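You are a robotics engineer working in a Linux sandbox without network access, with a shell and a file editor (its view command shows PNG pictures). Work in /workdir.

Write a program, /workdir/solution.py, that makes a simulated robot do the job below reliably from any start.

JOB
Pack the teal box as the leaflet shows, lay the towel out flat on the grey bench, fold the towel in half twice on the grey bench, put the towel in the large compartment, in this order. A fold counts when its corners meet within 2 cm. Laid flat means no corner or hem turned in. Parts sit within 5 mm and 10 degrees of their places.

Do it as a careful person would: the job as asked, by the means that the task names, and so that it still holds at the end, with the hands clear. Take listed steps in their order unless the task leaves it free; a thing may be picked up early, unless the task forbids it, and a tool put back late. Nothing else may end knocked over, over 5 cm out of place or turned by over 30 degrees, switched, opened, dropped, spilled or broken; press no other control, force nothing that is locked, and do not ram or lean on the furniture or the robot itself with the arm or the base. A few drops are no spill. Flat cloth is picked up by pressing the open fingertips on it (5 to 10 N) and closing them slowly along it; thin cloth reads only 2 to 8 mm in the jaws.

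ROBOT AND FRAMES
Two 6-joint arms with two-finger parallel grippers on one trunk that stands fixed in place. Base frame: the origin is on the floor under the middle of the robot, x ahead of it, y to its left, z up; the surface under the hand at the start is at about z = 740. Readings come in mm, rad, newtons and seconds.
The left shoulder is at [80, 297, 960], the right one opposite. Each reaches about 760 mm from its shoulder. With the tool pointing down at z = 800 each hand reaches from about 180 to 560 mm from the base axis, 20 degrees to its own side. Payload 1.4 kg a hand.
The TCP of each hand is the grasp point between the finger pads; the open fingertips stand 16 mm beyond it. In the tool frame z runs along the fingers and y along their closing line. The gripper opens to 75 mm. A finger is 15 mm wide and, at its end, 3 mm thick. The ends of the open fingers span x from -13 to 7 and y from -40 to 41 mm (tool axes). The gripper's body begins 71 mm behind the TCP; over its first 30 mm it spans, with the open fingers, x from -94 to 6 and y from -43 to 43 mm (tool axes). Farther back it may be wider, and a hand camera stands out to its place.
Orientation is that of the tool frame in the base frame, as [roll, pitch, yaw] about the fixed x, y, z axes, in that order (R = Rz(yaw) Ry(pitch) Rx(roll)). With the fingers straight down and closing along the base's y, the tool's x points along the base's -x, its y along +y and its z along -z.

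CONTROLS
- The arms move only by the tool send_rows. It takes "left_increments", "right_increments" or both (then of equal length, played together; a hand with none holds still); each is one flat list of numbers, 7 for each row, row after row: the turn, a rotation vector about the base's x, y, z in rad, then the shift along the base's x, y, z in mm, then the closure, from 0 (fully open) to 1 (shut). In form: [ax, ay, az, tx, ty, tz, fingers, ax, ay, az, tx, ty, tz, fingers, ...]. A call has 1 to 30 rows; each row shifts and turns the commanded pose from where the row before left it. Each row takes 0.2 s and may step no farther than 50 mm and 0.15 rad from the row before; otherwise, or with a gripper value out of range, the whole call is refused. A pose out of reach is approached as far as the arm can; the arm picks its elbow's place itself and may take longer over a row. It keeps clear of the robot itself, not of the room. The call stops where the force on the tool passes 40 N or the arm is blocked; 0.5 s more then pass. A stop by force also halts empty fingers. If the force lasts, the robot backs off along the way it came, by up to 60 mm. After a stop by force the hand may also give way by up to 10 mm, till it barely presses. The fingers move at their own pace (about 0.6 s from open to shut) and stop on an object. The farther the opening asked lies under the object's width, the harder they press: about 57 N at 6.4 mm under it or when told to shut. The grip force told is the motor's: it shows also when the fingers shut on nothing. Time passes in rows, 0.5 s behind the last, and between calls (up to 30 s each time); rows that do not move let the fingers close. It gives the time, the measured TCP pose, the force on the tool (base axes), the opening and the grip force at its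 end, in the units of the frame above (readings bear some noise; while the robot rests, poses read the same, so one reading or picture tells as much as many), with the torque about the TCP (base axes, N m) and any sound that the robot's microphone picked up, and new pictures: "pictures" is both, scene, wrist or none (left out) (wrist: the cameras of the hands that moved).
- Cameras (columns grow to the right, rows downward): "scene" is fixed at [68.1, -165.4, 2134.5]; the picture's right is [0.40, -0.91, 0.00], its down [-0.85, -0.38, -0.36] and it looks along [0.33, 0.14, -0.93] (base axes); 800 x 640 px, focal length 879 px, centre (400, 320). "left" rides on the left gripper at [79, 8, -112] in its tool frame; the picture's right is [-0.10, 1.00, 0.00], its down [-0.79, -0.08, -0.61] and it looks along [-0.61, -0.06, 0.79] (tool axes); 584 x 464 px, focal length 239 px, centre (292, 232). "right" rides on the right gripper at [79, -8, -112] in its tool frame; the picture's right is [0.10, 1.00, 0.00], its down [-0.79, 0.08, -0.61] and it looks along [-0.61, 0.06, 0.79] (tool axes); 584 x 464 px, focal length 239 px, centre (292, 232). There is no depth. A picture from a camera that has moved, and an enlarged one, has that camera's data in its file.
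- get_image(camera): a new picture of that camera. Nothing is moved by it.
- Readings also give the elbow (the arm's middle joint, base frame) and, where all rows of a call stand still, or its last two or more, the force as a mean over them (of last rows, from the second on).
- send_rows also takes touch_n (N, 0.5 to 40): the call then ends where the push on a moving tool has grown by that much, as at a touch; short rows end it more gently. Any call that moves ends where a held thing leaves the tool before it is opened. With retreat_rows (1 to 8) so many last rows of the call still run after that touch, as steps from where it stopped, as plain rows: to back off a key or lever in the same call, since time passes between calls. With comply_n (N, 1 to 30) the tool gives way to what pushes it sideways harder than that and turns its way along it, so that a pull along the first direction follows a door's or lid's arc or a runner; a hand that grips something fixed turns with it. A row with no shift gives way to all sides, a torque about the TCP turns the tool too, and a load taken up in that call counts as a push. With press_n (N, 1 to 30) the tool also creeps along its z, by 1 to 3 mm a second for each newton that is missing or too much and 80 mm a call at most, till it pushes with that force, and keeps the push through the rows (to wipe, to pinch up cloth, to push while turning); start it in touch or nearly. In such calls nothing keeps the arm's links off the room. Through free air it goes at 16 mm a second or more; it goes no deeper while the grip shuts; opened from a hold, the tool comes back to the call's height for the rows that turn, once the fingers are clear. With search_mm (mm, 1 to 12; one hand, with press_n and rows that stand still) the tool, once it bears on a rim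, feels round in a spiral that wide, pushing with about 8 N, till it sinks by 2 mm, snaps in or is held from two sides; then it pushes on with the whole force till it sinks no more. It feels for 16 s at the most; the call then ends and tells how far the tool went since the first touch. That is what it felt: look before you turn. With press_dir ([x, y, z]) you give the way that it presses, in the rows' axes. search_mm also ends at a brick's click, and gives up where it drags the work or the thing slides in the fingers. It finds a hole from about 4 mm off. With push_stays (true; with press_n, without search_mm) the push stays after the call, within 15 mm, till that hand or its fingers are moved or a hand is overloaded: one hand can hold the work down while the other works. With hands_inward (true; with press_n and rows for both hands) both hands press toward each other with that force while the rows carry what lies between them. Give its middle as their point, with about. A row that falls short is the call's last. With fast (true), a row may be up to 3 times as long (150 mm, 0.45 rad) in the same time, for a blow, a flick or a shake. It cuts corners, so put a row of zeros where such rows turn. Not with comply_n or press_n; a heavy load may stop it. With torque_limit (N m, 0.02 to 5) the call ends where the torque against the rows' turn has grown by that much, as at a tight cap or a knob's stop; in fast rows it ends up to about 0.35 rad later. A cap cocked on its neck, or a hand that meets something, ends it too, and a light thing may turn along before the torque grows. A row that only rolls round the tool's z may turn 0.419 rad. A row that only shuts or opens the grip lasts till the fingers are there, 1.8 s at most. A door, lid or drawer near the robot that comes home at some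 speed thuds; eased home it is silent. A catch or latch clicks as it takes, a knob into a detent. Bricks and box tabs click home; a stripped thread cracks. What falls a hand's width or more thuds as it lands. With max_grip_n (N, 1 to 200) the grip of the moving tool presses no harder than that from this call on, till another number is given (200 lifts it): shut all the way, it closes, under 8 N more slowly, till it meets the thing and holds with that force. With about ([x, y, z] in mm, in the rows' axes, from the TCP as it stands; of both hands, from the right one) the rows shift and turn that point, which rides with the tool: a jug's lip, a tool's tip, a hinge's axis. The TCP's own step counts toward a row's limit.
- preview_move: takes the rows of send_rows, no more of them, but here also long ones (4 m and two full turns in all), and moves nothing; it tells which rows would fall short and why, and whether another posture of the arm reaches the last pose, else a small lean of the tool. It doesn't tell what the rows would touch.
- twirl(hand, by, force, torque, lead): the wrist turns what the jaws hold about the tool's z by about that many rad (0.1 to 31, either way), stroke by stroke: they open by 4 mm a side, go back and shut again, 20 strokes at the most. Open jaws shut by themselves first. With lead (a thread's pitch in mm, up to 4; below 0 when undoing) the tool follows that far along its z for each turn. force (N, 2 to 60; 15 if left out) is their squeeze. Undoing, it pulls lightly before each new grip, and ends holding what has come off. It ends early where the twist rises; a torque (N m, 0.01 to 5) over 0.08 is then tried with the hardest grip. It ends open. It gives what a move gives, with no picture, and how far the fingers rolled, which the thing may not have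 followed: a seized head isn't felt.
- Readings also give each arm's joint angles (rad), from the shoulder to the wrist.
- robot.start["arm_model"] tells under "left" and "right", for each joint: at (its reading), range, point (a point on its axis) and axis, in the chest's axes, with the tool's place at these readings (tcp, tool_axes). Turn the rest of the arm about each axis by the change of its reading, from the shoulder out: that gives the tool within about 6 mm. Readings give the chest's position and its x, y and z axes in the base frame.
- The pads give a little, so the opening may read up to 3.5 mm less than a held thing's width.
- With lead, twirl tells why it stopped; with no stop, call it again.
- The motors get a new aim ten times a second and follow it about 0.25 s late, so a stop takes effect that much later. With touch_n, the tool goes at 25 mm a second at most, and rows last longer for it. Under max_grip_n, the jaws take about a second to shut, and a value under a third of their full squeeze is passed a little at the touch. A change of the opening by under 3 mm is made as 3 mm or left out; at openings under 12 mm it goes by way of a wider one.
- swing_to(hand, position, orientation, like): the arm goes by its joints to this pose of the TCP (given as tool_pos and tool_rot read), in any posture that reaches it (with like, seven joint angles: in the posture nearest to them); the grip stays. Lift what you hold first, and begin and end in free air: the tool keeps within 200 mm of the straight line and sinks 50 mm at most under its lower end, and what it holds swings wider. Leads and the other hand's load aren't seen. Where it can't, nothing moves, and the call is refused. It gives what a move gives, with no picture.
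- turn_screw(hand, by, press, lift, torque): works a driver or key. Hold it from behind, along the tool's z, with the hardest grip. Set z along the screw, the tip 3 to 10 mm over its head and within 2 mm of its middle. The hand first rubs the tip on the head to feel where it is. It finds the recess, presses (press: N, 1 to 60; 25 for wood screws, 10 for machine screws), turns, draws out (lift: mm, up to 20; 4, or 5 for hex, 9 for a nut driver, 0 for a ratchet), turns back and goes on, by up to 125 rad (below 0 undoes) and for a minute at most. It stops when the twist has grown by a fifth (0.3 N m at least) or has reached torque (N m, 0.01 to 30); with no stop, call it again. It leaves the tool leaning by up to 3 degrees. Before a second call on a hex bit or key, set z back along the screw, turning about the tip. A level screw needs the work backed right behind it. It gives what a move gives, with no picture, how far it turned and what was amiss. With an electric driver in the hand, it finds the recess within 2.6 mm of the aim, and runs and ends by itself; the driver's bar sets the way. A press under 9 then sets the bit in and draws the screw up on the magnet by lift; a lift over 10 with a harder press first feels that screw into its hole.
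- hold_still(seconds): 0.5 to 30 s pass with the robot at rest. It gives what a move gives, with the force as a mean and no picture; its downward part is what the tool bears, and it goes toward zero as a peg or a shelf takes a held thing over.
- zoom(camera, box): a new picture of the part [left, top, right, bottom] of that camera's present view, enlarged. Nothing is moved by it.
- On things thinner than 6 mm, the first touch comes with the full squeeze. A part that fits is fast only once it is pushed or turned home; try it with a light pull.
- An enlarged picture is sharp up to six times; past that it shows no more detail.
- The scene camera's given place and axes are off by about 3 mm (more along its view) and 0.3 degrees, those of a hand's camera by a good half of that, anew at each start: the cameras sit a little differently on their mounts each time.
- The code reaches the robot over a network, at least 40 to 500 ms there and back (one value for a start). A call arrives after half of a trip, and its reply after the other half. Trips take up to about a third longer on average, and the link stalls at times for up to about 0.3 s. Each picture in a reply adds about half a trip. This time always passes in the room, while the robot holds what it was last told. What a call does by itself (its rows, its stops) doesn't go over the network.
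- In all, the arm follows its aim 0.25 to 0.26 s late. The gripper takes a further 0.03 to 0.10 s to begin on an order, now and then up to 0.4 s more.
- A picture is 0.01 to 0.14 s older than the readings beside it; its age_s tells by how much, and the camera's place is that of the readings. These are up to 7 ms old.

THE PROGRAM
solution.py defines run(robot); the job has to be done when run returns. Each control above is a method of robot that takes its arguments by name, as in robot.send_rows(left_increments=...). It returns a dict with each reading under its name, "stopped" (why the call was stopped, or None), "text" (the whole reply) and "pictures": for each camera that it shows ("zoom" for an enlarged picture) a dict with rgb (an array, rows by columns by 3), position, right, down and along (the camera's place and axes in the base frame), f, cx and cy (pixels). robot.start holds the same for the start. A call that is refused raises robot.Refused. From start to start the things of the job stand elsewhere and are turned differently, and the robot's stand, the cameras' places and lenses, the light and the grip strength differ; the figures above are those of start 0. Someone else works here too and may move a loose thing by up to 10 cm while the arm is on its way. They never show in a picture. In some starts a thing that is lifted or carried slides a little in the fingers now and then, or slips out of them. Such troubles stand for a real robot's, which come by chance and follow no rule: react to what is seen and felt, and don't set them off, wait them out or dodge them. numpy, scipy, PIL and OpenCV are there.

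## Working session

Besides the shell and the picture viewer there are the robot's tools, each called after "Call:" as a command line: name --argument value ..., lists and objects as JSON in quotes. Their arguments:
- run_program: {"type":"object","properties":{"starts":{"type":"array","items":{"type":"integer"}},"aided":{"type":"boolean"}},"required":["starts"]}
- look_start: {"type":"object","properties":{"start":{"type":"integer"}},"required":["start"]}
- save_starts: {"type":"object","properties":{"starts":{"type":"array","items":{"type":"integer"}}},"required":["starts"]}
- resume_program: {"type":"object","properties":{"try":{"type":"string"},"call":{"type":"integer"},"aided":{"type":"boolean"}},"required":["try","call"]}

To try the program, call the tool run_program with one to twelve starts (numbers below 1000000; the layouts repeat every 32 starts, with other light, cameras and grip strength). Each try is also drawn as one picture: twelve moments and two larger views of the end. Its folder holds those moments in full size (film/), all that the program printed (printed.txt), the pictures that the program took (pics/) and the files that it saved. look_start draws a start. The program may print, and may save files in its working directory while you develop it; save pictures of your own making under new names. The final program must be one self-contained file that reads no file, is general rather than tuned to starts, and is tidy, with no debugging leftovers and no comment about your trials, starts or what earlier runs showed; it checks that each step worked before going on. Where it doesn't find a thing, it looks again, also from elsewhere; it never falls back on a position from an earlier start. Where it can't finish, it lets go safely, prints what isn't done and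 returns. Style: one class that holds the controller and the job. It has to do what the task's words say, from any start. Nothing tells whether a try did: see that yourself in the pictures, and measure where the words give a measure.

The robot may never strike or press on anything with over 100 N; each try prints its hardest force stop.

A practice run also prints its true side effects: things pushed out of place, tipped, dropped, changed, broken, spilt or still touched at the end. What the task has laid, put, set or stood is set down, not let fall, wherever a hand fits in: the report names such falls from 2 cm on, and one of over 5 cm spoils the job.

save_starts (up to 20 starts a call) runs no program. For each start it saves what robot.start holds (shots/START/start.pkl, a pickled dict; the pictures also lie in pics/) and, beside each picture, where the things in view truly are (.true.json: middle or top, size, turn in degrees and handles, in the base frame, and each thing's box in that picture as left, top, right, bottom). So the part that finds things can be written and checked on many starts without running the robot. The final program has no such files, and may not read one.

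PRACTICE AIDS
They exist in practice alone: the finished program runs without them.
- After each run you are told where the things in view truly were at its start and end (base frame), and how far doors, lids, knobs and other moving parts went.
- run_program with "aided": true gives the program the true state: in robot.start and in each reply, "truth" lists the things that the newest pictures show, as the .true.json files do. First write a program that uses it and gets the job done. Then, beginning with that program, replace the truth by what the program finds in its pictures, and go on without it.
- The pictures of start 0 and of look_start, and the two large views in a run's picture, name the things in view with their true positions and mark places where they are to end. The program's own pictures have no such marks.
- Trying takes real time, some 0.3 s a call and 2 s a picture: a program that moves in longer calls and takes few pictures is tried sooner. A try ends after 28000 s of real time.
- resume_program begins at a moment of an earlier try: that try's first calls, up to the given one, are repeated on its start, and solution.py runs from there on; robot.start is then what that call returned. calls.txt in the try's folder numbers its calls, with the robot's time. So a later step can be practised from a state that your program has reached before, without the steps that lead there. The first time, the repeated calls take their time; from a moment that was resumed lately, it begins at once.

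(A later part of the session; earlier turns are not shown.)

View /workdir/dev/t.jpg

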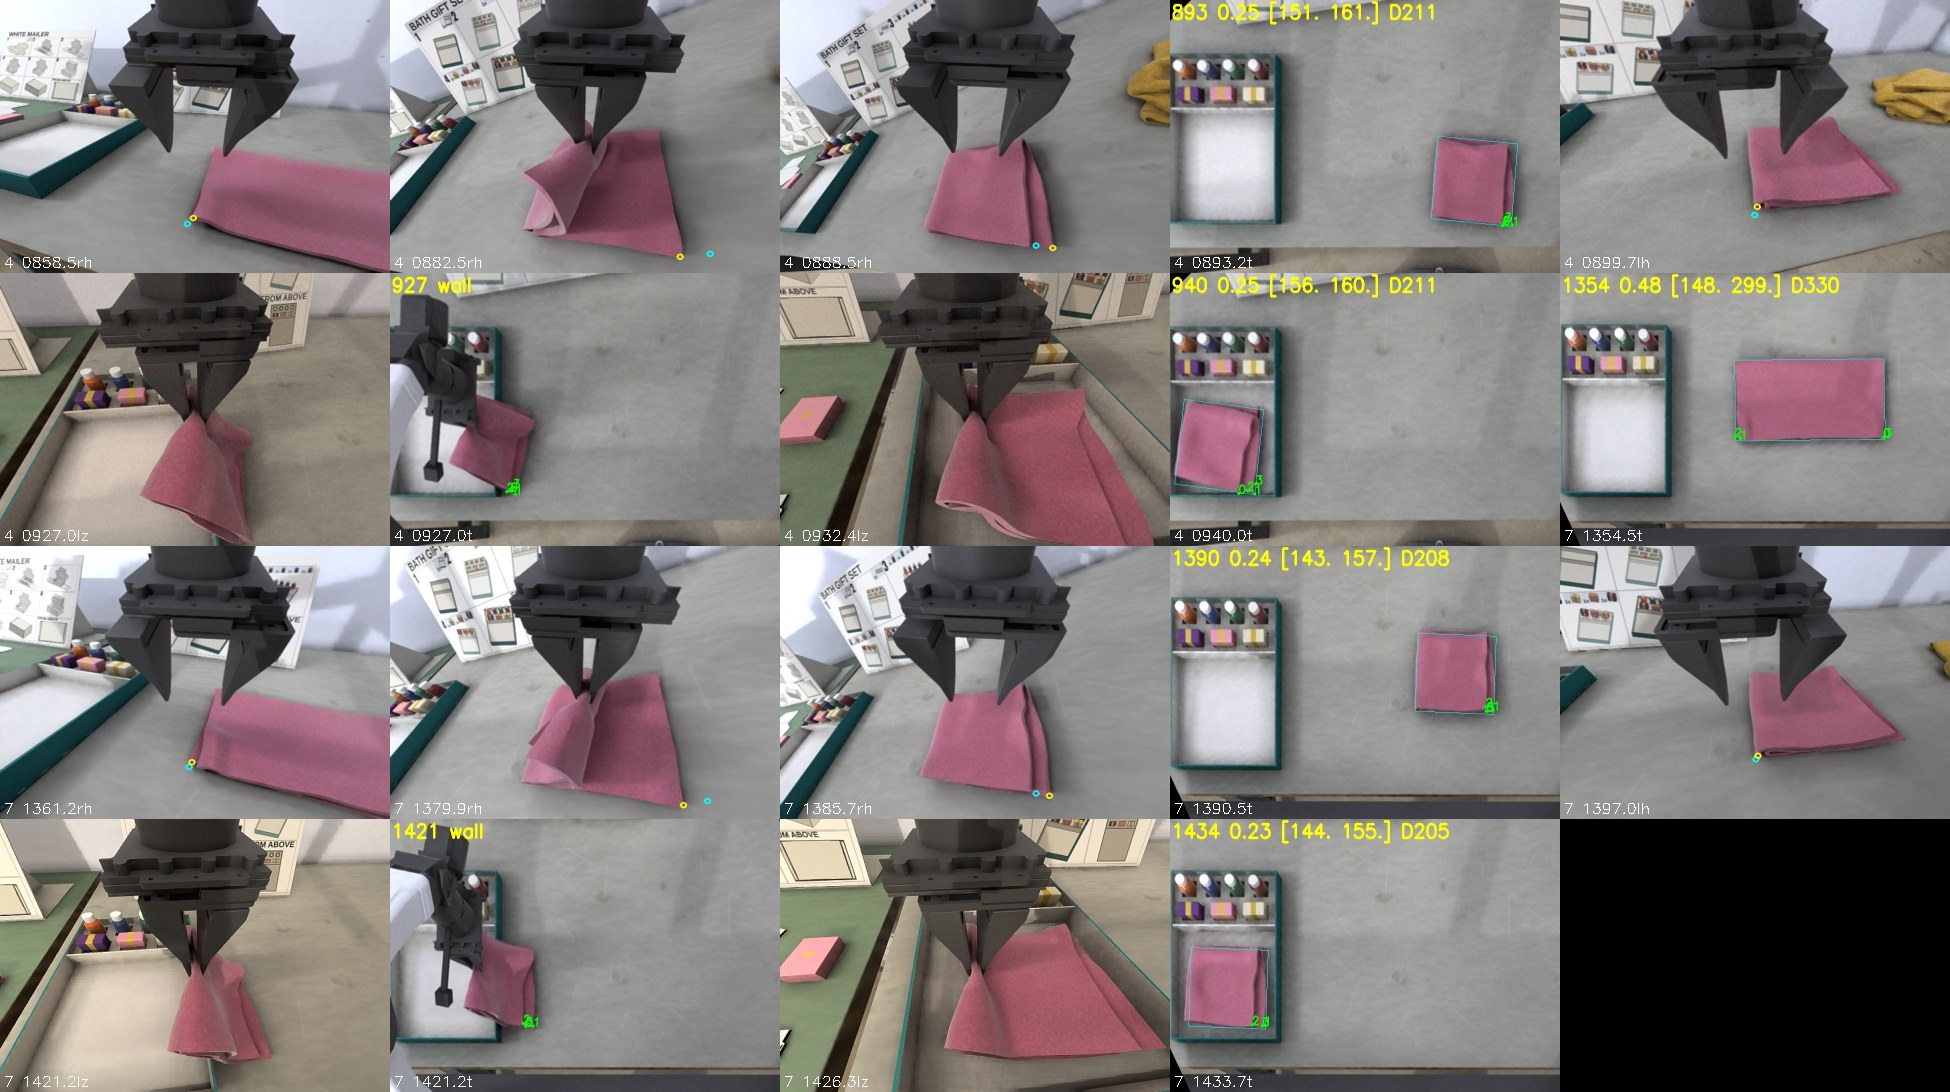

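```bash
cd /workdir; grep -v -E "approach|stage|preview" runs/045_start10/log.txt | cut -c1-200 | awk 'NR<=400' | grep -n -E "plan|SETBACK|seat|grip|survey|not in|halt" | head -120; cat src/f_see.py
```

```text
62:104 plan inlay 2 0.64 [('left', 90, 0, [544.0, 378.0, 754.0], 0)]
65:120 grip 17.4 19.7
70:146 not in [-0.   0.   0.  -0.3  3.4 69.5]
74:161 not in [-0.  -0.2 -0.   5.3  0.  61.8]
77:183 not in [-0.  -0.1 -0.  -1.7  0.5 59.9]
81:202 not in [-0.  -0.1  0.   0.7 -0.2 59.1]
84:219 not in [ 0.  -0.   0.   2.3  1.4 58.7]
85:222 SETBACK the inlay does not go into its place
104:243 plan inlay 2 0.63 [('left', 90, 0, [540.0, 377.0, 754.0], 0)]
107:288 grip 17.9 20.3
123:336 not in [ 0.1 -0.2 -0.  15.2 -1.5 42.2]
127:338 SETBACK the box is not where it was
148:361 plan inlay 2 0.76 [('left', 90, 0, [572.0, 381.0, 754.0], 4)]
151:399 grip 17.6 19.5
165:444 not in [ 0.  -0.4 -0.  17.7  4.2 14.8]
178:494 seat inlay [ 0.9 -0.1 -2.8] 2.52
181:500 seat inlay [ 1.6  1.3 -0. ] 0.02
196:500 plan red 2 0.68 [('left', 27, 0, [659.0, 316.0, 776.0], 3)]
199:537 grip 25.3 33.4
217:570 not in [-0.  -0.1 -0.  19.5 -2.8 30.5]
220:575 SETBACK the box is not where it was
231:602 seat inlay [ 1.6  1.5 -0. ] 0.01
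248:602 plan red 2 0.23 [('left', 25, 0, [606.0, 311.0, 776.0], -3)]
251:640 grip 25.0 32.1
271:681 seat red [-0.8  0.1 -8.2] 0.63
274:687 seat inlay [1.6 1.1 0. ] 0.05
276:687 seat red [0.7 0.4 0. ] 0.0
289:687 plan green 2 inf None
290:687 plan green 50 inf None
291:687 plan green 798 inf None
292:687 SETBACK no hand reaches the green
295:687 seat inlay [ 1.6  1.1 -0. ] 0.04
297:687 seat red [0.6 0.3 0. ] 0.0
310:687 plan green 2 inf None
311:687 plan green 51 inf None
312:687 plan green 803 inf None
313:687 SETBACK no hand reaches the green
316:687 seat inlay [ 1.6  1.1 -0. ] 0.04
318:687 seat red [0.6 0.3 0. ] 0.0
331:687 plan green 2 inf None
332:687 plan green 51 inf None
333:687 plan green 803 inf None
334:687 SETBACK no hand reaches the green
337:687 seat inlay [ 1.6  1.1 -0. ] 0.04
339:687 seat red [0.7 0.3 0. ] 0.0
352:687 plan green 2 inf None
353:687 plan green 51 inf None
354:687 plan green 803 inf None
355:687 SETBACK no hand reaches the green
358:687 seat inlay [ 1.6  1.1 -0. ] 0.03
360:687 seat red [ 0.7  0.3 -0. ] 0.0
373:687 plan green 2 inf None
374:687 plan green 51 inf None
375:687 plan green 803 inf None
376:687 SETBACK no hand reaches the green
379:687 seat inlay [ 1.6  1.1 -0. ] 0.04
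381:687 seat red [ 0.6  0.3 -0. ] 0.0
394:687 plan blue 2 0.52 [('left', 27, 0, [633.0, 403.0, 776.0], -2)]
397:720 halt stopped in row 4 (left hand): the force on the tool passed its limit at 40 N (the readings are from after the stop); the commanded pose is now the measured one []
398:721 SETBACK the arm was stopped: stopped in row 4 (left hand): the force on the tool passed its limit at 40 N (the readings are from after the stop); the commanded pose is now the measured one

    # ------------------------------------------------------------ seeing

    def scene_view(self, points=None):
        """A picture of the scene camera, enlarged so that it just holds the points."""
        if points is None:
            view = self.scene = make_view(self.robot.get_image(camera='scene')['pictures']['scene'])
        else:
            pixels, whole = project(self.scene, points), self.scene.size
            size = whole * np.clip(((pixels.max(0) - pixels.min(0)) / whole).max(), 1 / 6, 1)
            low = np.clip((pixels.max(0) + pixels.min(0) - size) / 2, 0, whole - size)
            reply = self.robot.zoom(camera='scene', box=[round(v) for v in (*low, *(low + size))])
            view = make_view(reply['pictures']['zoom'], self.scene.gains)
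            self.truth = reply.get('truth')  #dbg
        view.pose[2, 3] += self.scene_lift
        return view

    def known(self, but=None):
        return [thing for thing in self.things.values() if thing.pose is not None and thing is not but]

    def relocate(self, thing, frame):
        """Note a thing's new pose; what is seated in it goes along."""
        for other in self.known(thing):
            if other.seated and thing in (self.box, self.inlay):
                other.pose = frame @ np.linalg.inv(thing.pose) @ other.pose
        thing.pose = frame

    def support(self, x, y):
        """The level that a part rests on at this place, or None off the bench."""
        local = transform(np.linalg.inv(self.box.pose), (x, y, BENCH))
        if local[1] > BOX_SIZE[1] / 2 + 60 or not PLATE_FRONT - 30 < x < self.box.pose[0, 3] + 430:
            return None
        if (np.abs(local[:2]) > np.array(BOX_SIZE[:2]) / 2).any():
            return BENCH
        return BENCH + FLOOR + SIZES['inlay'][2] * (self.inlay.seated and local[0] > DIVIDER_X)

    def track(self, view, thing, frame, doubt, tries=1):
        """Fit a thing near the given pose; returns the share of its edges found, and its pose."""
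        blocks = [block for other in self.known(thing) for block in solid_blocks(other)]
        reach = np.clip(8 * view.focal / np.linalg.norm(frame[:3, 3] - view.pose[:3, 3]), 5, 14)
        fit = register(view, [new_thing(thing.name, thing.kind, frame)], [doubt], blocks=blocks,
                       reach=reach, tries=tries)
        self.note('track', thing.name, fit.counts[0], fit.shares[0], fit.poses[0][:3, 3], gap(fit.poses[0], frame)[3:])  #dbg
        return fit.shares[0] * (fit.counts[0] >= 25), fit.poses[0]

    def sightings(self, view, thing):
        """Fits of a thing in a picture: where it was, then where it may have got to."""
        if thing.pose is not None:
            yield self.track(view, thing, thing.pose, spread(0.01, 2, 2, 0.01))
        if thing.kind == 'box':
            score, frame = detect_box(view)
        elif thing.kind == 'inlay':
            score, frame = max((detect_inlay(view, BENCH + lift) for lift in (0, BOX_SIZE[2])),
                               key=lambda match: match[0])
        else:
            score, frame = detect_part(view, thing, self.support)
        self.note('find', thing.name, float(score))  #dbg
        if score > (0.4 if thing.kind == 'inlay' else 0.1):
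            yield self.track(view, thing, frame, spread(0.01, 5, 4, 0.01), 3)
            if thing is not self.box:
                share, frame = self.track(view, thing, frame, spread(15, 8, 6, 10), 25)
                yield share - 0.15, frame

    def find(self, view, thing):
        """Look for a thing in a picture, and note its pose if it is there."""
        best, found = 0.4 if thing.kind in ('box', 'inlay') else 0.55, None
        for share, frame in self.sightings(view, thing):
            if share > best:
                best, found = share + 0.05, frame
            if best > 0.85:
                break
        if found is not None and thing.pose is None:
            thing.pose = found
        elif found is not None:
            self.relocate(thing, found)
        return found is not None

    def confirm(self, view, thing):
        """Whether the picture shows a thing in its place."""
        if thing is self.box or not (thing is self.inlay or self.inlay.seated):
            return False
        share, frame = self.track(view, thing, self.goal(thing), spread(0.01, 1, 1, 0.01))
        if share > (0.5 if thing.seated else 0.8):
            thing.pose, thing.seated = frame, True
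        return share > (0.5 if thing.seated else 0.8)

    def find_box(self):
        """Find the box, and by its size in the picture how high the scene camera truly is."""
        if not self.look_around(lambda view: self.find(view, self.box)):
            raise Setback('the teal box is not in sight')
        view = self.scene_view(transform(self.box.pose, block_corners((0, 0, 20), (200, 150, 30))))
        share, frame = self.track(view, self.box, self.box.pose, spread(0.01, 1, 6, 6), 4)
        if share > 0.7:
            self.scene_lift += BENCH - frame[2, 3]
            self.box.pose = shifted(frame, UP * (BENCH - frame[2, 3]))
            self.scene_view()

    def survey(self):
        """With the arms aside, find where everything is now."""
        self.park()
        if self.box.pose is None:
            self.find_box()
        area = block_corners((65, -200, 30), (255, 320, 30))
        view = self.scene_view(transform(self.box.pose, area))
        lost = []
        for thing in self.things.values():
            if not self.confirm(view, thing) and not self.find(view, thing):
                lost += [] if thing.seated else [thing]
            elif thing.seated:
                thing.seated = self.is_seated(thing)
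        if lost:
            whole = self.scene_view()
            lost = [thing for thing in lost if not self.find(whole, thing)]
        if self.box in lost:
            raise Setback('the teal box is not in sight')
        for thing in lost:
            thing.pose = None
        self.cloth = cloth_map(view, 'towel', self.known())
        self.ground |= footprint(np.vstack([
            transform(frame, block_corners(centre, half)) for thing in self.known()
            for frame, centre, half in solid_blocks(thing)]))

    def camera(self, arm, errors):
        return self.modelled_tool(arm, errors) @ pose(errors[9:]) @ arm.mount

    def hand_view(self, arm, gains=None):
        reply = self.robot.get_image(camera=arm.hand)
        view = make_view(reply['pictures'][arm.hand], gains)
        self.truth = reply.get('truth')  #dbg
        view.pose = self.tool(arm) @ pose(arm.errors[9:]) @ arm.mount
        ride(view, hand_blocks(self.tool(arm), arm.width))
        return view

    def look(self, arm, loose=None, learn=False, tries=1):
        """Correct the tool's pose by what its camera sees, and the poses of the loose things.

        Returns the picture and, for each thing in it, the share of its edges that was found.
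        """
        view, loose = self.hand_view(arm), loose or {}
        if arm.held:
            self.see_hold(arm, view)
        view.pose = self.camera(arm, arm.errors)
        slopes = jacobian(lambda errors: self.camera(arm, errors), arm.errors)
        doubt = slopes @ arm.doubt @ slopes.T + spread(0.3, 0.3, 1.0, 0.8)
        things = self.known(arm.held and arm.held.thing)
        spreads = [loose.get(thing.name, spread(0.01, 0.15, 0.4, 0.01) if thing.kind in ('box', 'inlay')
                             else spread(0.3, 1.5, 0.7, 0.5)) for thing in things]
        for tries in (tries, tries + 8):
            fit = register(view, things, spreads, doubt, reach=8 if tries == 1 else 14, tries=tries)
            if (fit.shares > 0.45)[fit.counts >= 25].all():
                break
        shares = {thing.name: share for thing, share, count in zip(things, fit.shares, fit.counts)
                  if count >= 25}
        self.note('look', arm.hand, fit.step / np.r_[DEG, DEG, DEG, 1, 1, 1], {t.name: (int(c), round(float(s), 2)) for t, s, c in zip(things, fit.shares, fit.counts) if c})  #dbg
        if fit.shares @ fit.counts < max(0.4 * fit.counts.sum(), 50):
            return view, {}
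        view.pose = nudged(view.pose, fit.step)
        if learn:
            gain = arm.doubt @ slopes.T @ np.linalg.inv(doubt)
            arm.errors = arm.errors + gain @ fit.step
            arm.doubt = arm.doubt - gain @ (doubt - fit.covariance) @ gain.T
        tool = view.pose @ np.linalg.inv(pose(arm.errors[9:]) @ arm.mount)
        arm.residual = np.linalg.inv(self.modelled_tool(arm, arm.errors)) @ tool
        for thing, frame in zip(things, fit.poses):
            if thing.name in loose and shares.get(thing.name, 0) > 0.3:
                self.relocate(thing, frame)
        if arm.held:
            arm.held.thing.pose = tool @ arm.held.pose
        self.overlay(view, self.known())  #dbg
        return view, shares

    def overlay(self, view, things):  #dbg
        import os, pickle; os.makedirs('ov', exist_ok=True)  #dbg
        name = f"ov/{self.reply['t']:06.1f}"  #dbg
        T = {t['name'].split()[0]: t for t in self.truth or [] if t['name'].endswith(('bottle', 'soap', 'inlay'))}  #dbg
        for a in self.arms.values():  #dbg
            if a.held and a.held.thing.name in T and 'foam' in T and self.inlay.seated:  #dbg
                h = a.held.thing; self.note('TRUE', h.name, h.pose[:3, 3] - self.inlay.pose[:3, 3] - np.subtract(T[h.name]['centre'], T['foam']['centre']), T[h.name]['centre'][2], T[h.name]['tilt'], np.degrees(np.arccos(abs(h.pose[2, 2]))))  #dbg
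        im = cv2.resize(np.uint8(np.clip(view.image[:, :, ::-1] * 1.15, 0, 255)), None, fx=2, fy=2)  #dbg
        for t in things:  #dbg
            blocks = [b for o in things if o is not t for b in solid_blocks(o)] + [(view.pose @ f, c, h) for f, c, h in view.riders[:7]]  #dbg
            for p, d, c in outlines(t, view):  #dbg
                for u in project(view, p[~hidden(p, view.pose[:3, 3], blocks)]):  #dbg
                    if np.abs(u).max() < 2000: cv2.circle(im, tuple(np.int32(u * 32 + 8)), 12, (0, 255, 255), -1, shift=4)  #dbg
        cv2.imwrite(name + '.jpg', im)  #dbg

    @staticmethod
    def holds(arm):
        return arm.held is not None and abs(arm.width - arm.held.width) < 6

    def see_hold(self, arm, view):
        """Measure how the held thing sits in the fingers; it may have slid."""
        held, tool = arm.held, self.tool(arm)
        if not self.holds(arm):
            raise Setback(f'the {held.thing.name} slipped out of the fingers')
        thing = new_thing(held.thing.name, held.thing.kind, tool @ held.expected)
        blocks = [block for other in self.known(held.thing) for block in solid_blocks(other)]
        fit = register(view, [thing], [held.doubt], blocks=blocks)
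        self.note('hold', fit.counts[0], fit.shares[0], gap(fit.poses[0], thing.pose) / np.r_[DEG, DEG, DEG, 1, 1, 1], arm.width)  #dbg
        if fit.shares[0] < 0.6:
            swivel = np.r_[tool[:3, 1], np.cross(tool[:3, 1], thing.pose[:3, 3] - tool[:3, 3])]
            loose = held.doubt + np.outer(swivel, swivel) * (9 * DEG) ** 2 + spread(0, 0, 0, 7)
            slid = register(view, [thing], [loose], blocks=blocks, tries=14)
            self.note('slid?', slid.counts[0], slid.shares[0], gap(slid.poses[0], thing.pose) / np.r_[DEG, DEG, DEG, 1, 1, 1], slid.score, fit.score)  #dbg
            if slid.shares[0] > max(fit.shares[0] + 0.25, 0.55) and slid.score > fit.score + 15:
                fit, held.expected = slid, np.linalg.inv(tool) @ slid.poses[0]
        if fit.shares[0] > 0.4:
            held.pose = np.linalg.inv(tool) @ fit.poses[0]
        thing.pose = tool @ held.pose
        ride(view, [(frame, centre, np.add(half, 1.5)) for frame, centre, half in solid_blocks(thing)])

    def lookouts(self, arm, spots):
        """Tool poses, in reach and above everything, from which the camera sees one of the spots."""
        found, far = [], 450 if self.box.pose is None else self.box.pose[0, 3] + 150
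        for spot, turn, tilt in itertools.product(spots, range(-60, 61, 30), (-10, 10, 30, 45)):
            yaw = heading(spot - arm.base) + turn * DEG
            sight = tool_pose((0, 0, 0), yaw, (tilt + 20) * DEG)[:3, 2]
            tool = tool_pose(spot, yaw, tilt * DEG)
            tool = shifted(tool, -270 * sight - tool[:3, :3] @ arm.mount[:3, 3])
            tool[2, 3] = max(tool[2, 3], TRAVEL_HEIGHT + 10)
            if PLATE_FRONT + 100 < tool[0, 3] < far and slack(arm, joints_for(arm, tool)) > 8 * DEG:
                found.append(tool)
        return found

    def calibrate(self, arm, pictures=5):
        """Learn how far the arm's readings are off, from the poses where that is least known."""
        def doubt_at(tool):
            posed = Record(**{**vars(arm), 'q': joints_for(arm, tool), 'command': joints_for(arm, tool)})
            slopes = jacobian(lambda errors: self.camera(posed, errors), arm.errors)
            return np.diag(slopes @ arm.doubt @ slopes.T) @ np.repeat([150 ** 2, 1], 3)

        def in_sight(tool):
            view = Record(pose=tool @ arm.mount, focal=1.0, centre=np.zeros(2))
            slopes = project(view, marks)
            return np.sum((np.abs(slopes[:, 0]) < 1.1) & (-0.9 < slopes[:, 1]) & (slopes[:, 1] < -0.15)
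                          & (np.linalg.norm(marks - view.pose[:3, 3], axis=1) < 450))

        marks = [thing.pose[:3, 3] for thing in self.known() if thing is not self.box]
        marks = np.vstack([marks, transform(self.box.pose, along_outline(
            rectangle(0, 0, *BOX_SIZE), 100)[0])])
        tools = sorted(self.lookouts(arm, marks), key=in_sight, reverse=True)
        tools = [tool for tool in tools if in_sight(tool) >= 0.4 * in_sight(tools[0])]
        learned = 0
        for _ in range(min(pictures + 4, len(tools))):
            choice = np.argmax([doubt_at(tool) for tool in tools]) if learned else 0
            self.travel({arm.hand: tools.pop(choice)})
            learned += bool(self.look(arm, learn=True, tries=(16, 4, 2, 1)[min(learned, 3)])[1])
            self.note('errors', arm.errors / np.r_[[DEG] * 6, [1] * 6], np.sqrt(np.diag(arm.doubt)) / np.r_[[DEG] * 6, [1] * 6])  #dbg
            if learned == pictures:
                break
        if not learned:
            raise Setback(f'the {arm.hand} hand camera does not find the box')
        arm.calibrated = True

    def look_around(self, sought):
        """What sought finds in a whole picture of the scene or, failing that, of a hand camera."""
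        found = sought(self.scene_view())
        for hand, x, y in itertools.product(HANDS, (300, 500), (-100, 100, 300)):
            if found:
                break
            arm = self.arms[hand]
            tools = self.lookouts(arm, [np.array([x, y * SIDES[hand], BENCH])])
            if tools:
                self.park([other for other in HANDS if other != hand])
                self.travel({hand: max(tools, key=lambda tool: slack(arm, joints_for(arm, tool)))})
                found = sought(self.hand_view(arm, arm.gains))
        self.park()
        return found
```

View /workdir/runs/045_start10/film.png

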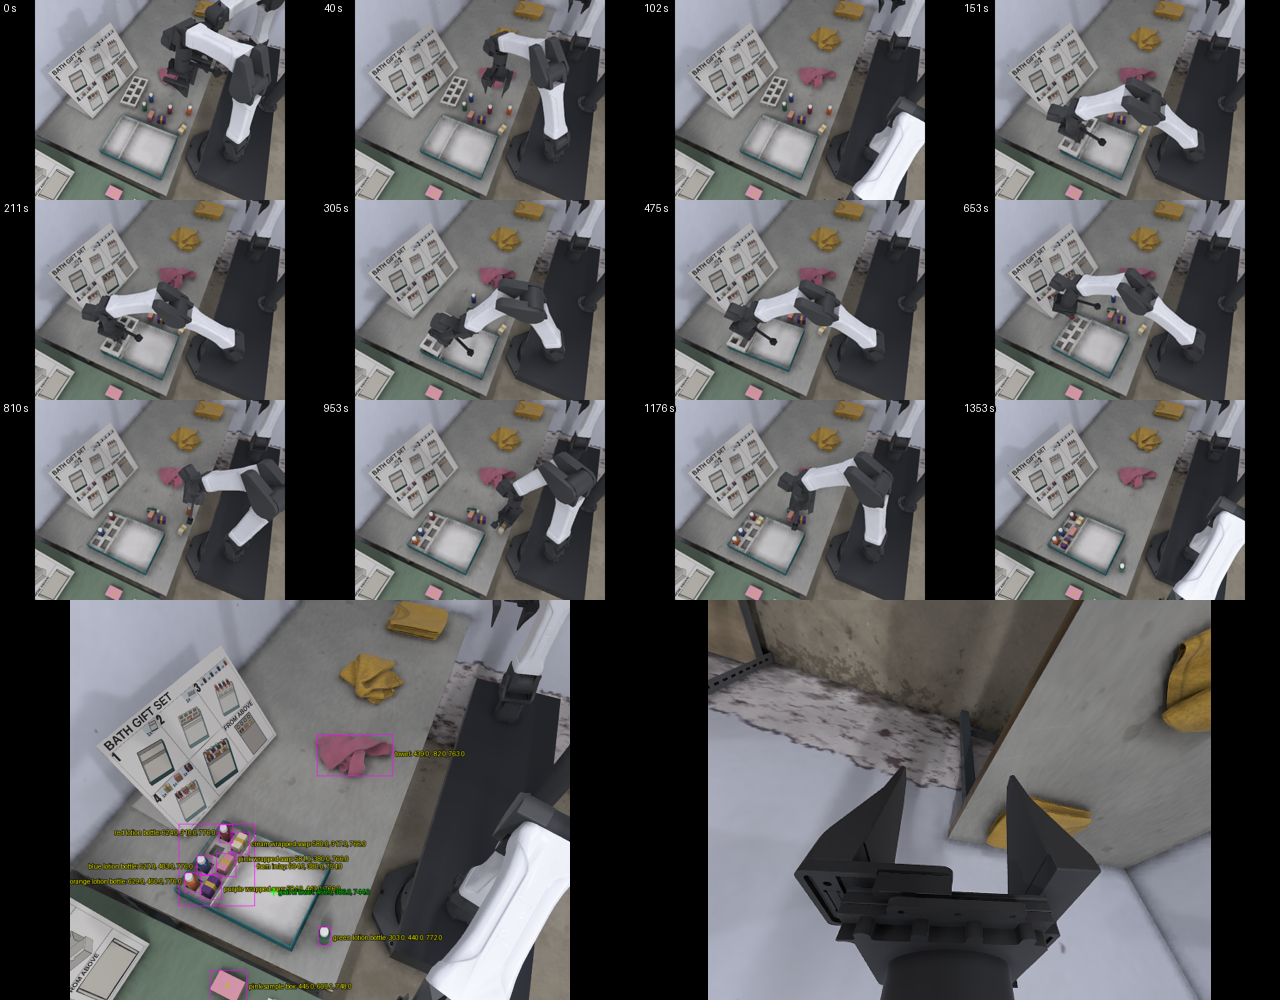

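```bash
cd /workdir; sed -n '1,180p' runs/045_start10/log.txt | cut -c1-230 | grep -v -E " track (red|green|blue|orange|cream|pink|purple)| find (red|green|blue|orange|cream|pink|purple)"
```

```text
7 find box 0.28
7 track box 468 0.91 [442.2 378.7 740. ] [ 1.2 -1.3 -0. ]
7 track box 468 0.98 [442.6 378.4 738.9] [ 0.4 -0.3 -1.1]
7 track box 468 0.95 [442.6 378.4 740. ] [-0. -0. -0.]
7 track inlay 337 0.23 [549.7 378.5 754. ] [5.6 0.  0. ]
7 find inlay 0.91
7 track inlay 419 1.0 [611.3 107.4 750. ] [-1.2 -0.1  0. ]
20 look left [ 1.6  4.9  0.5  4.8 -7.1 -2.5] {'box': (324, 0.71), 'inlay': (311, 0.85), 'red': (114, 1.0), 'green': (60, 0.95), 'blue': (113, 0.99), 'orange': (118, 0.97), 'cream': (159, 0.99), 'pink': (140, 1.0), 'purple': (167, 
20 errors [ 0.5  0.5  0.1  3.7  3.2 -0.8 17.2 -6.6 -1.3 -0.5  0.2  0.7] [0.6 0.7 0.8 1.1 0.5 0.8 3.3 3.1 3.6 1.7 1.7 1.7]
30 look left [ 1.2 -0.2  0.1 -0.7 -1.3 -0.4] {'box': (335, 0.43), 'inlay': (391, 0.99), 'red': (116, 1.0), 'green': (113, 0.95), 'blue': (115, 0.99), 'pink': (164, 1.0), 'purple': (110, 0.78)}
30 errors [ 0.5  0.6 -0.3  4.3  3.6 -1.1 17.3 -9.1 -2.5  0.1  0.8  0.2] [0.3 0.3 0.7 0.8 0.2 0.3 2.2 2.2 3.3 1.5 1.3 1.5]
40 look left [-0.2 -0.3  0.1 -0.2  2.1  2.4] {'box': (60, 1.0), 'inlay': (412, 1.0), 'red': (142, 0.93), 'green': (133, 0.98), 'blue': (118, 1.0), 'orange': (105, 1.0), 'cream': (132, 1.0), 'pink': (133, 1.0), 'purple': (131, 0.98
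40 errors [ 0.6  0.4 -0.2  4.4  3.7 -0.9 18.4 -8.5 -2.   1.5  0.6  0.4] [0.2 0.3 0.7 0.7 0.2 0.3 1.6 1.7 3.1 0.9 0.9 1.4]
50 look left [-0.1 -0.1  0.2  3.  -1.2  1.5] {'box': (358, 0.94), 'inlay': (39, 1.0), 'red': (48, 1.0), 'green': (107, 0.97), 'blue': (54, 1.0), 'cream': (126, 1.0), 'pink': (161, 1.0), 'purple': (135, 1.0)}
50 errors [ 0.6  0.4 -0.   4.2  3.6 -0.8 20.1 -8.  -1.   2.  -0.1 -0.3] [0.2 0.3 0.6 0.7 0.1 0.2 1.2 1.2 3.  0.7 0.7 1.2]
56 look left [-0.6 -0.1  0.2  1.3 -1.1  1.9] {'box': (333, 0.52), 'inlay': (403, 0.89), 'red': (84, 0.99), 'green': (86, 1.0), 'blue': (63, 1.0), 'pink': (85, 0.94), 'purple': (103, 1.0)}
56 errors [ 0.7  0.2  0.1  4.4  3.5 -0.7 20.9 -7.7 -1.9  1.6  0.3 -0.5] [0.2 0.2 0.6 0.7 0.1 0.2 1.1 1.  2.8 0.6 0.7 1.1]
62 track box 468 0.95 [442.6 378.4 740. ] [-0. -0. -0.]
62 track inlay 337 0.16 [549.3 377.8 754. ] [ 5.2 -0.6  0. ]
62 track inlay 419 1.0 [611.3 107.4 750. ] [-0.  0.  0.]
70 look right [  2.5  -2.    0.3 -10.4   4.2  -4. ] {'box': (446, 0.68), 'inlay': (343, 1.0), 'red': (92, 0.98), 'green': (116, 0.99), 'blue': (120, 0.99), 'cream': (23, 1.0), 'pink': (131, 1.0), 'purple': (133, 0.94)}
70 errors [  0.6  -0.    0.1  -3.2   0.8  -0.2 -10.6  -5.4  -3.2   0.6  -0.   -0.2] [0.6 0.6 0.9 0.9 0.5 0.6 4.7 3.1 4.5 1.7 1.7 1.7]
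79 look right [ 0.6  0.4 -0.8 -0.7 -2.3  3.9] {'box': (342, 0.68), 'red': (119, 0.98), 'green': (56, 0.84), 'blue': (28, 0.82), 'orange': (113, 1.0), 'cream': (163, 0.84), 'pink': (135, 1.0), 'purple': (122, 0.75)}
79 errors [  0.1   0.4  -0.2  -3.3   0.4  -0.3 -13.9  -5.4   0.9   0.6   0.4  -0.7] [0.3 0.5 0.8 0.8 0.2 0.3 2.6 2.5 4.3 1.4 1.  1.4]
82 look right [ 0.1  0.1 -0.4 -0.5 -0.9  1.6] {'box': (411, 0.6), 'inlay': (108, 1.0), 'red': (115, 0.95), 'green': (113, 0.88), 'blue': (114, 0.99), 'orange': (120, 0.99), 'cream': (109, 0.87), 'pink': (166, 0.99), 'purple': (105
82 errors [  0.    0.8   0.   -3.9   0.4  -0.2 -14.8  -5.9   4.3   0.4   0.3  -0.9] [0.3 0.4 0.7 0.7 0.2 0.3 2.2 2.2 3.5 1.4 0.9 1.4]
88 look right [-0.2 -0.5 -0.3  0.8  2.1 -2.5] {'box': (372, 0.62), 'inlay': (298, 0.92), 'red': (120, 1.0), 'green': (118, 0.97), 'blue': (95, 0.97), 'orange': (93, 1.0), 'cream': (132, 1.0), 'pink': (112, 1.0), 'purple': (133, 0.
88 errors [ -0.1   1.1   0.3  -4.5   0.6  -0.2 -15.4  -5.3   6.8   0.3   0.5  -1.1] [0.2 0.3 0.7 0.7 0.2 0.2 1.9 1.8 3.4 1.3 0.8 1.3]
95 look right [0.4 0.4 0.  0.4 1.1 3.5] {'box': (419, 0.76), 'inlay': (74, 1.0), 'red': (115, 1.0), 'green': (64, 0.84), 'blue': (122, 1.0), 'orange': (113, 1.0), 'cream': (164, 0.87), 'pink': (135, 1.0), 'purple': (167, 0.91)}
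95 errors [  0.    0.6   0.5  -4.2   0.5  -0.2 -14.1  -4.1   5.5   0.7   0.3  -1.3] [0.2 0.3 0.6 0.6 0.1 0.2 1.7 1.6 3.2 1.3 0.8 1.3]
104 track box 468 0.94 [442.6 378.4 740. ] [ 0.  0. -0.]
104 track inlay 337 0.23 [549.8 377.5 754. ] [ 5.7 -0.9  0. ]
104 track inlay 419 1.0 [611.3 107.4 750. ] [-0.  0.  0.]
104 plan inlay 2 0.64 [('left', 90, 0, [544.0, 378.0, 754.0], 0)]
104 preview every row is in reach
111 look left [ 0.2  0.3  0.2 -2.2  1.3  0.4] {'box': (66, 1.0), 'inlay': (398, 1.0), 'green': (85, 0.89), 'blue': (84, 0.8)}
114 approach [ 0.9  2.1 -2.6]
114 look left [ 0.1  0.3  0.1 -2.   0.4  0.7] {'box': (44, 1.0), 'inlay': (357, 1.0), 'green': (97, 0.79), 'blue': (83, 0.72)}
117 approach [ 0.8 -1.6 -0.8]
120 grip 17.4 19.7
120 hold 331 0.93 [-0.  -0.  -0.2 -0.2  0.1  0.1] 17.4
120 look left [ 0.1  0.5  0.  -1.9  0.2  1.3] {'box': (22, 0.86), 'green': (112, 0.83), 'blue': (100, 0.84)}
126 hold 331 0.88 [ 0.  -0.1  0.  -0.   0.   0.1] 17.4
126 look left [-0.1 -0.2 -0.   0.1 -0.4  0.1] {'box': (137, 0.99), 'green': (49, 1.0), 'pink': (14, 1.0)}
129 approach [5.7 0.1 5.8]
132 approach [-1.1 -1.1 -1.8]
134 approach [-2.6  0.9 -5. ]
137 approach [ 3.3 -0.   1.1]
138 stage (27, 3, 1) [ 0.1 -1.  -0.8] [-2.8 -0.3  0.4]
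140 stage (26, -1.5, 1) [ 1.9  1.4 -4.8] [2.2 1.5 0. ]
141 stage (25, -1.5, 0.7) [4.3 0.  2.9] [-2.3 -0.1  0.3]
142 stage (23, -1, 0.35) [4.3 0.6 3.8] [-2.7 -1.   1.7]
144 stage (17, -0.5) [ 8.1  1.  11.6] [-4.4 -0.9  2.8]
146 stage (9,) [7.4 0.2 8.9] [-1.7 -0.8  5.2]
146 not in [-0.   0.   0.  -0.3  3.4 69.5]
149 hold 332 0.33 [-0.1 -1.  -0.  -0.5 -0.  -2.2] 17.4
149 slid? 306 0.93 [ -0.1 -12.1  -0.    1.4   0.1   5. ] 176.67 -3.79
149 look left [-0.1 -0.  -0.1 -0.1 -0.5 -0.2] {'box': (127, 0.97), 'green': (40, 1.0), 'pink': (3, 0.81)}
151 approach [ 0.2 -0.6 -1.1]
153 stage (27, 3, 1) [-0.6  0.8  1.3] [ 0.5 -0.5  0.6]
154 stage (26, -1.5, 1) [ 2.   0.3 -6.7] [ 3.6  2.  -0.4]
156 stage (25, -1.5, 0.7) [2.1 0.3 1.6] [-1.9 -0.7 -0.3]
157 stage (23, -1, 0.35) [2.7 0.2 1.8] [-2.7 -1.   0.3]
159 stage (17, -0.5) [ 3.5  0.1 11.2] [-3.8 -0.8  2.6]
161 stage (9,) [ 2.9  0.  14.9] [-3.1 -1.6  7.1]
161 not in [-0.  -0.2 -0.   5.3  0.  61.8]
163 hold 302 0.86 [-0.3 -3.5 -0.1 -0.6  0.1  1.7] 17.4
163 look left [-0.3 -0.  -0.1  0.1 -0.9 -0.4] {'box': (131, 0.97), 'green': (69, 1.0), 'pink': (54, 1.0)}
166 approach [5.  0.8 4.9]
168 approach [ 0.5 -1.5 -3. ]
171 approach [-3.   0.4 -1.6]
173 approach [ 0.5 -0.   0.4]
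175 stage (27, 3, 1) [1.3 0.2 1.9] [-0.8 -0.4  0.6]
176 stage (26, -1.5, 1) [ 0.5  1.7 -6.6] [ 4.1  1.2 -1.4]
178 stage (25, -1.5, 0.7) [ 2.2 -0.1  0.8] [-3.   0.3 -0.7]
179 stage (23, -1, 0.35) [0.4 1.5 1.9] [-2.7 -0.8  0.1]
181 stage (17, -0.5) [ 3.1 -0.8 11.2] [-4.2 -1.3  3.6]
183 stage (9,) [ 1.9  0.4 14.8] [-1.6 -0.1  8.7]
183 not in [-0.  -0.1 -0.  -1.7  0.5 59.9]
186 hold 305 0.43 [-0.6 -1.9 -0.2 -1.3 -0.1 -1. ] 17.4
186 slid? 305 0.94 [ -0.3 -10.5  -0.1   1.4  -0.1   2.5] 178.48 6.41
186 look left [-0.3 -0.  -0.1  0.2 -1.1 -0.4] {'box': (137, 0.98), 'green': (74, 1.0), 'pink': (58, 0.93)}
188 approach [4.  0.6 5. ]
191 approach [-1.1  0.4 -2. ]
193 approach [-0.3  0.1 -0.9]
195 stage (27, 3, 1) [-2.1  0.2 -3.6] [0.7 0.1 0.8]
196 stage (26, -1.5, 1) [ 1.3  3.  -5.9] [ 3.1  1.1 -0.3]
197 stage (25, -1.5, 0.7) [ 0.1 -0.7 -0.3] [-3.9 -0.6 -0.4]
199 stage (23, -1, 0.35) [1.7 0.  3. ] [-4.2 -2.   0.5]
200 stage (17, -0.5) [ 3.   0.2 12.1] [-3.8 -1.5  2.7]
202 stage (9,) [ 6.4  0.5 19.2] [-3.  -0.7  4.8]
202 not in [-0.  -0.1  0.   0.7 -0.2 59.1]
205 hold 306 0.95 [-0.  -0.3 -0.1 -0.2 -0.   0.2] 17.4
205 look left [-0.3 -0.2 -0.1 -0.2 -1.1 -1.4] {'box': (141, 0.99), 'green': (79, 1.0), 'pink': (67, 0.82), 'purple': (18, 1.0)}
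207 approach [ 4.2 -0.5  0.5]
210 approach [-0.7  0.5  1.3]
211 stage (27, 3, 1) [-0.6 -1.5 -2.7] [-0.6  0.5  0.7]
213 stage (26, -1.5, 1) [ 0.5  1.4 -6.2] [ 2.7  0.9 -1.2]
214 stage (25, -1.5, 0.7) [1.3 1.6 2.3] [-4.1 -0.6 -0.6]
216 stage (23, -1, 0.35) [ 0.1 -0.8 -0.5] [-3.1 -0.6  0.6]
217 stage (17, -0.5) [0.6 0.3 1. ] [-3.9 -1.3  0.2]
219 stage (9,) [ 4.3 -0.4  5.4] [-1.6 -1.5  1.4]
219 not in [ 0.  -0.   0.   2.3  1.4 58.7]
222 SETBACK the inlay does not go into its place
225 hold 303 0.93 [ 0.3  0.7 -0.1 -0.  -0.   0.1] 17.4
225 look left [-0.7 -0.1 -0.3  1.9 -2.1 -0.9] {'box': (52, 0.08), 'green': (116, 0.05), 'blue': (120, 0.0)}
229 hold 294 0.99 [ 2.4  2.7 -0.   0.5  0.4 -2. ] 17.4
229 look left [ 0.3  0.1  0.2 -0.2  2.8  0.8] {'box': (38, 0.63), 'green': (115, 0.08), 'blue': (116, 0.97)}
243 track box 468 0.94 [438.  377.2 740. ] [ 0.9 -1.1 -0. ]
243 track inlay 336 0.23 [545.1 376.1 754. ] [ 5.6 -1.1  0. ]
243 track inlay 419 0.67 [601.5 108.7 750.6] [ 2.1 -1.8 -0. ]
243 find inlay 0.81
243 track inlay 419 1.0 [600.8 108.5 750. ] [-1.7 -1.5  0. ]
243 plan inlay 2 0.63 [('left', 90, 0, [540.0, 377.0, 754.0], 0)]
243 preview every row is in reach
251 look left [ 0.1 -0.1  0.2 -0.6 -0.3  1.1] {'box': (28, 0.82), 'inlay': (390, 1.0), 'blue': (15, 0.87)}
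253 approach [-18.   11.1  12.3]
257 approach [-4.5 -0.6 13.4]
261 approach [-3.5 -1.1  5.8]
265 approach [-4.5  2.6 -2.3]
265 look left [ 0.  -0.   0.1 -0.5 -0.6 -0. ] {'box': (31, 0.77), 'inlay': (372, 1.0), 'green': (11, 1.0), 'blue': (38, 0.71)}
267 approach [-36.5  13.6 -12.3]
273 approach [-44.4   6.7 -11.5]
279 approach [-8.9  5.4  7.6]
285 approach [12.8 -1.1  6.3]
288 grip 17.9 20.3
288 hold 177 0.34 [-0.7 -0.1  2.5 -5.3  3.  -0.4] 17.9
288 slid? 171 0.47 [ 0.1 18.9 -3.  -2.4 -2.6 -6.7] 11.14 -17.63
288 look left [-0.  -0.1  0.1  0.3 -0.1  1.8] {'box': (40, 0.78), 'green': (63, 0.95), 'blue': (109, 0.94), 'pink': (17, 0.97)}
296 hold 302 0.28 [ 0.8  0.5 -0.1 -0.   0.3 -2. ] 17.4
296 slid? 319 0.49 [ 0.4 -2.  -0.4  0.   0.1 -7.1] 58.3 -10.86
296 look left [-0.1 -0.2  0.  -0.3 -0.3  1.2] {'box': (121, 0.58)}
299 hold 315 0.53 [-2.2 -0.2  0.7 -0.1  0.1 -5.8] 17.9
299 slid? 316 0.53 [-2.2 -0.3  0.7 -0.1  0.1 -5.8] 49.29 43.31
299 look left [-0.3  0.   0.   0.6 -0.1  0.2] {'box': (123, 0.66)}
302 hold 323 0.53 [-1.  -0.2  0.1 -0.1  0.1 -6.5] 17.4
302 slid? 323 0.53 [-1.  -0.3  0.1 -0.1  0.1 -6.5] 68.78 62.3
302 look left [ 0.   0.  -0.  -0.7 -0.2  0.3] {'box': (123, 0.72)}
305 hold 322 0.5 [-0.9 -0.4  0.2 -0.1  0.1 -6.5] 17.4
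305 slid? 322 0.5 [-0.9 -0.5  0.3 -0.1  0.1 -6.5] 59.81 52.78
305 look left [-0.2  0.1  0.   0.2 -0.1 -0.1] {'box': (119, 0.66)}
310 approach [-21.5  -2.8  19.5]
314 approach [-11.7  -6.1  10.8]
```

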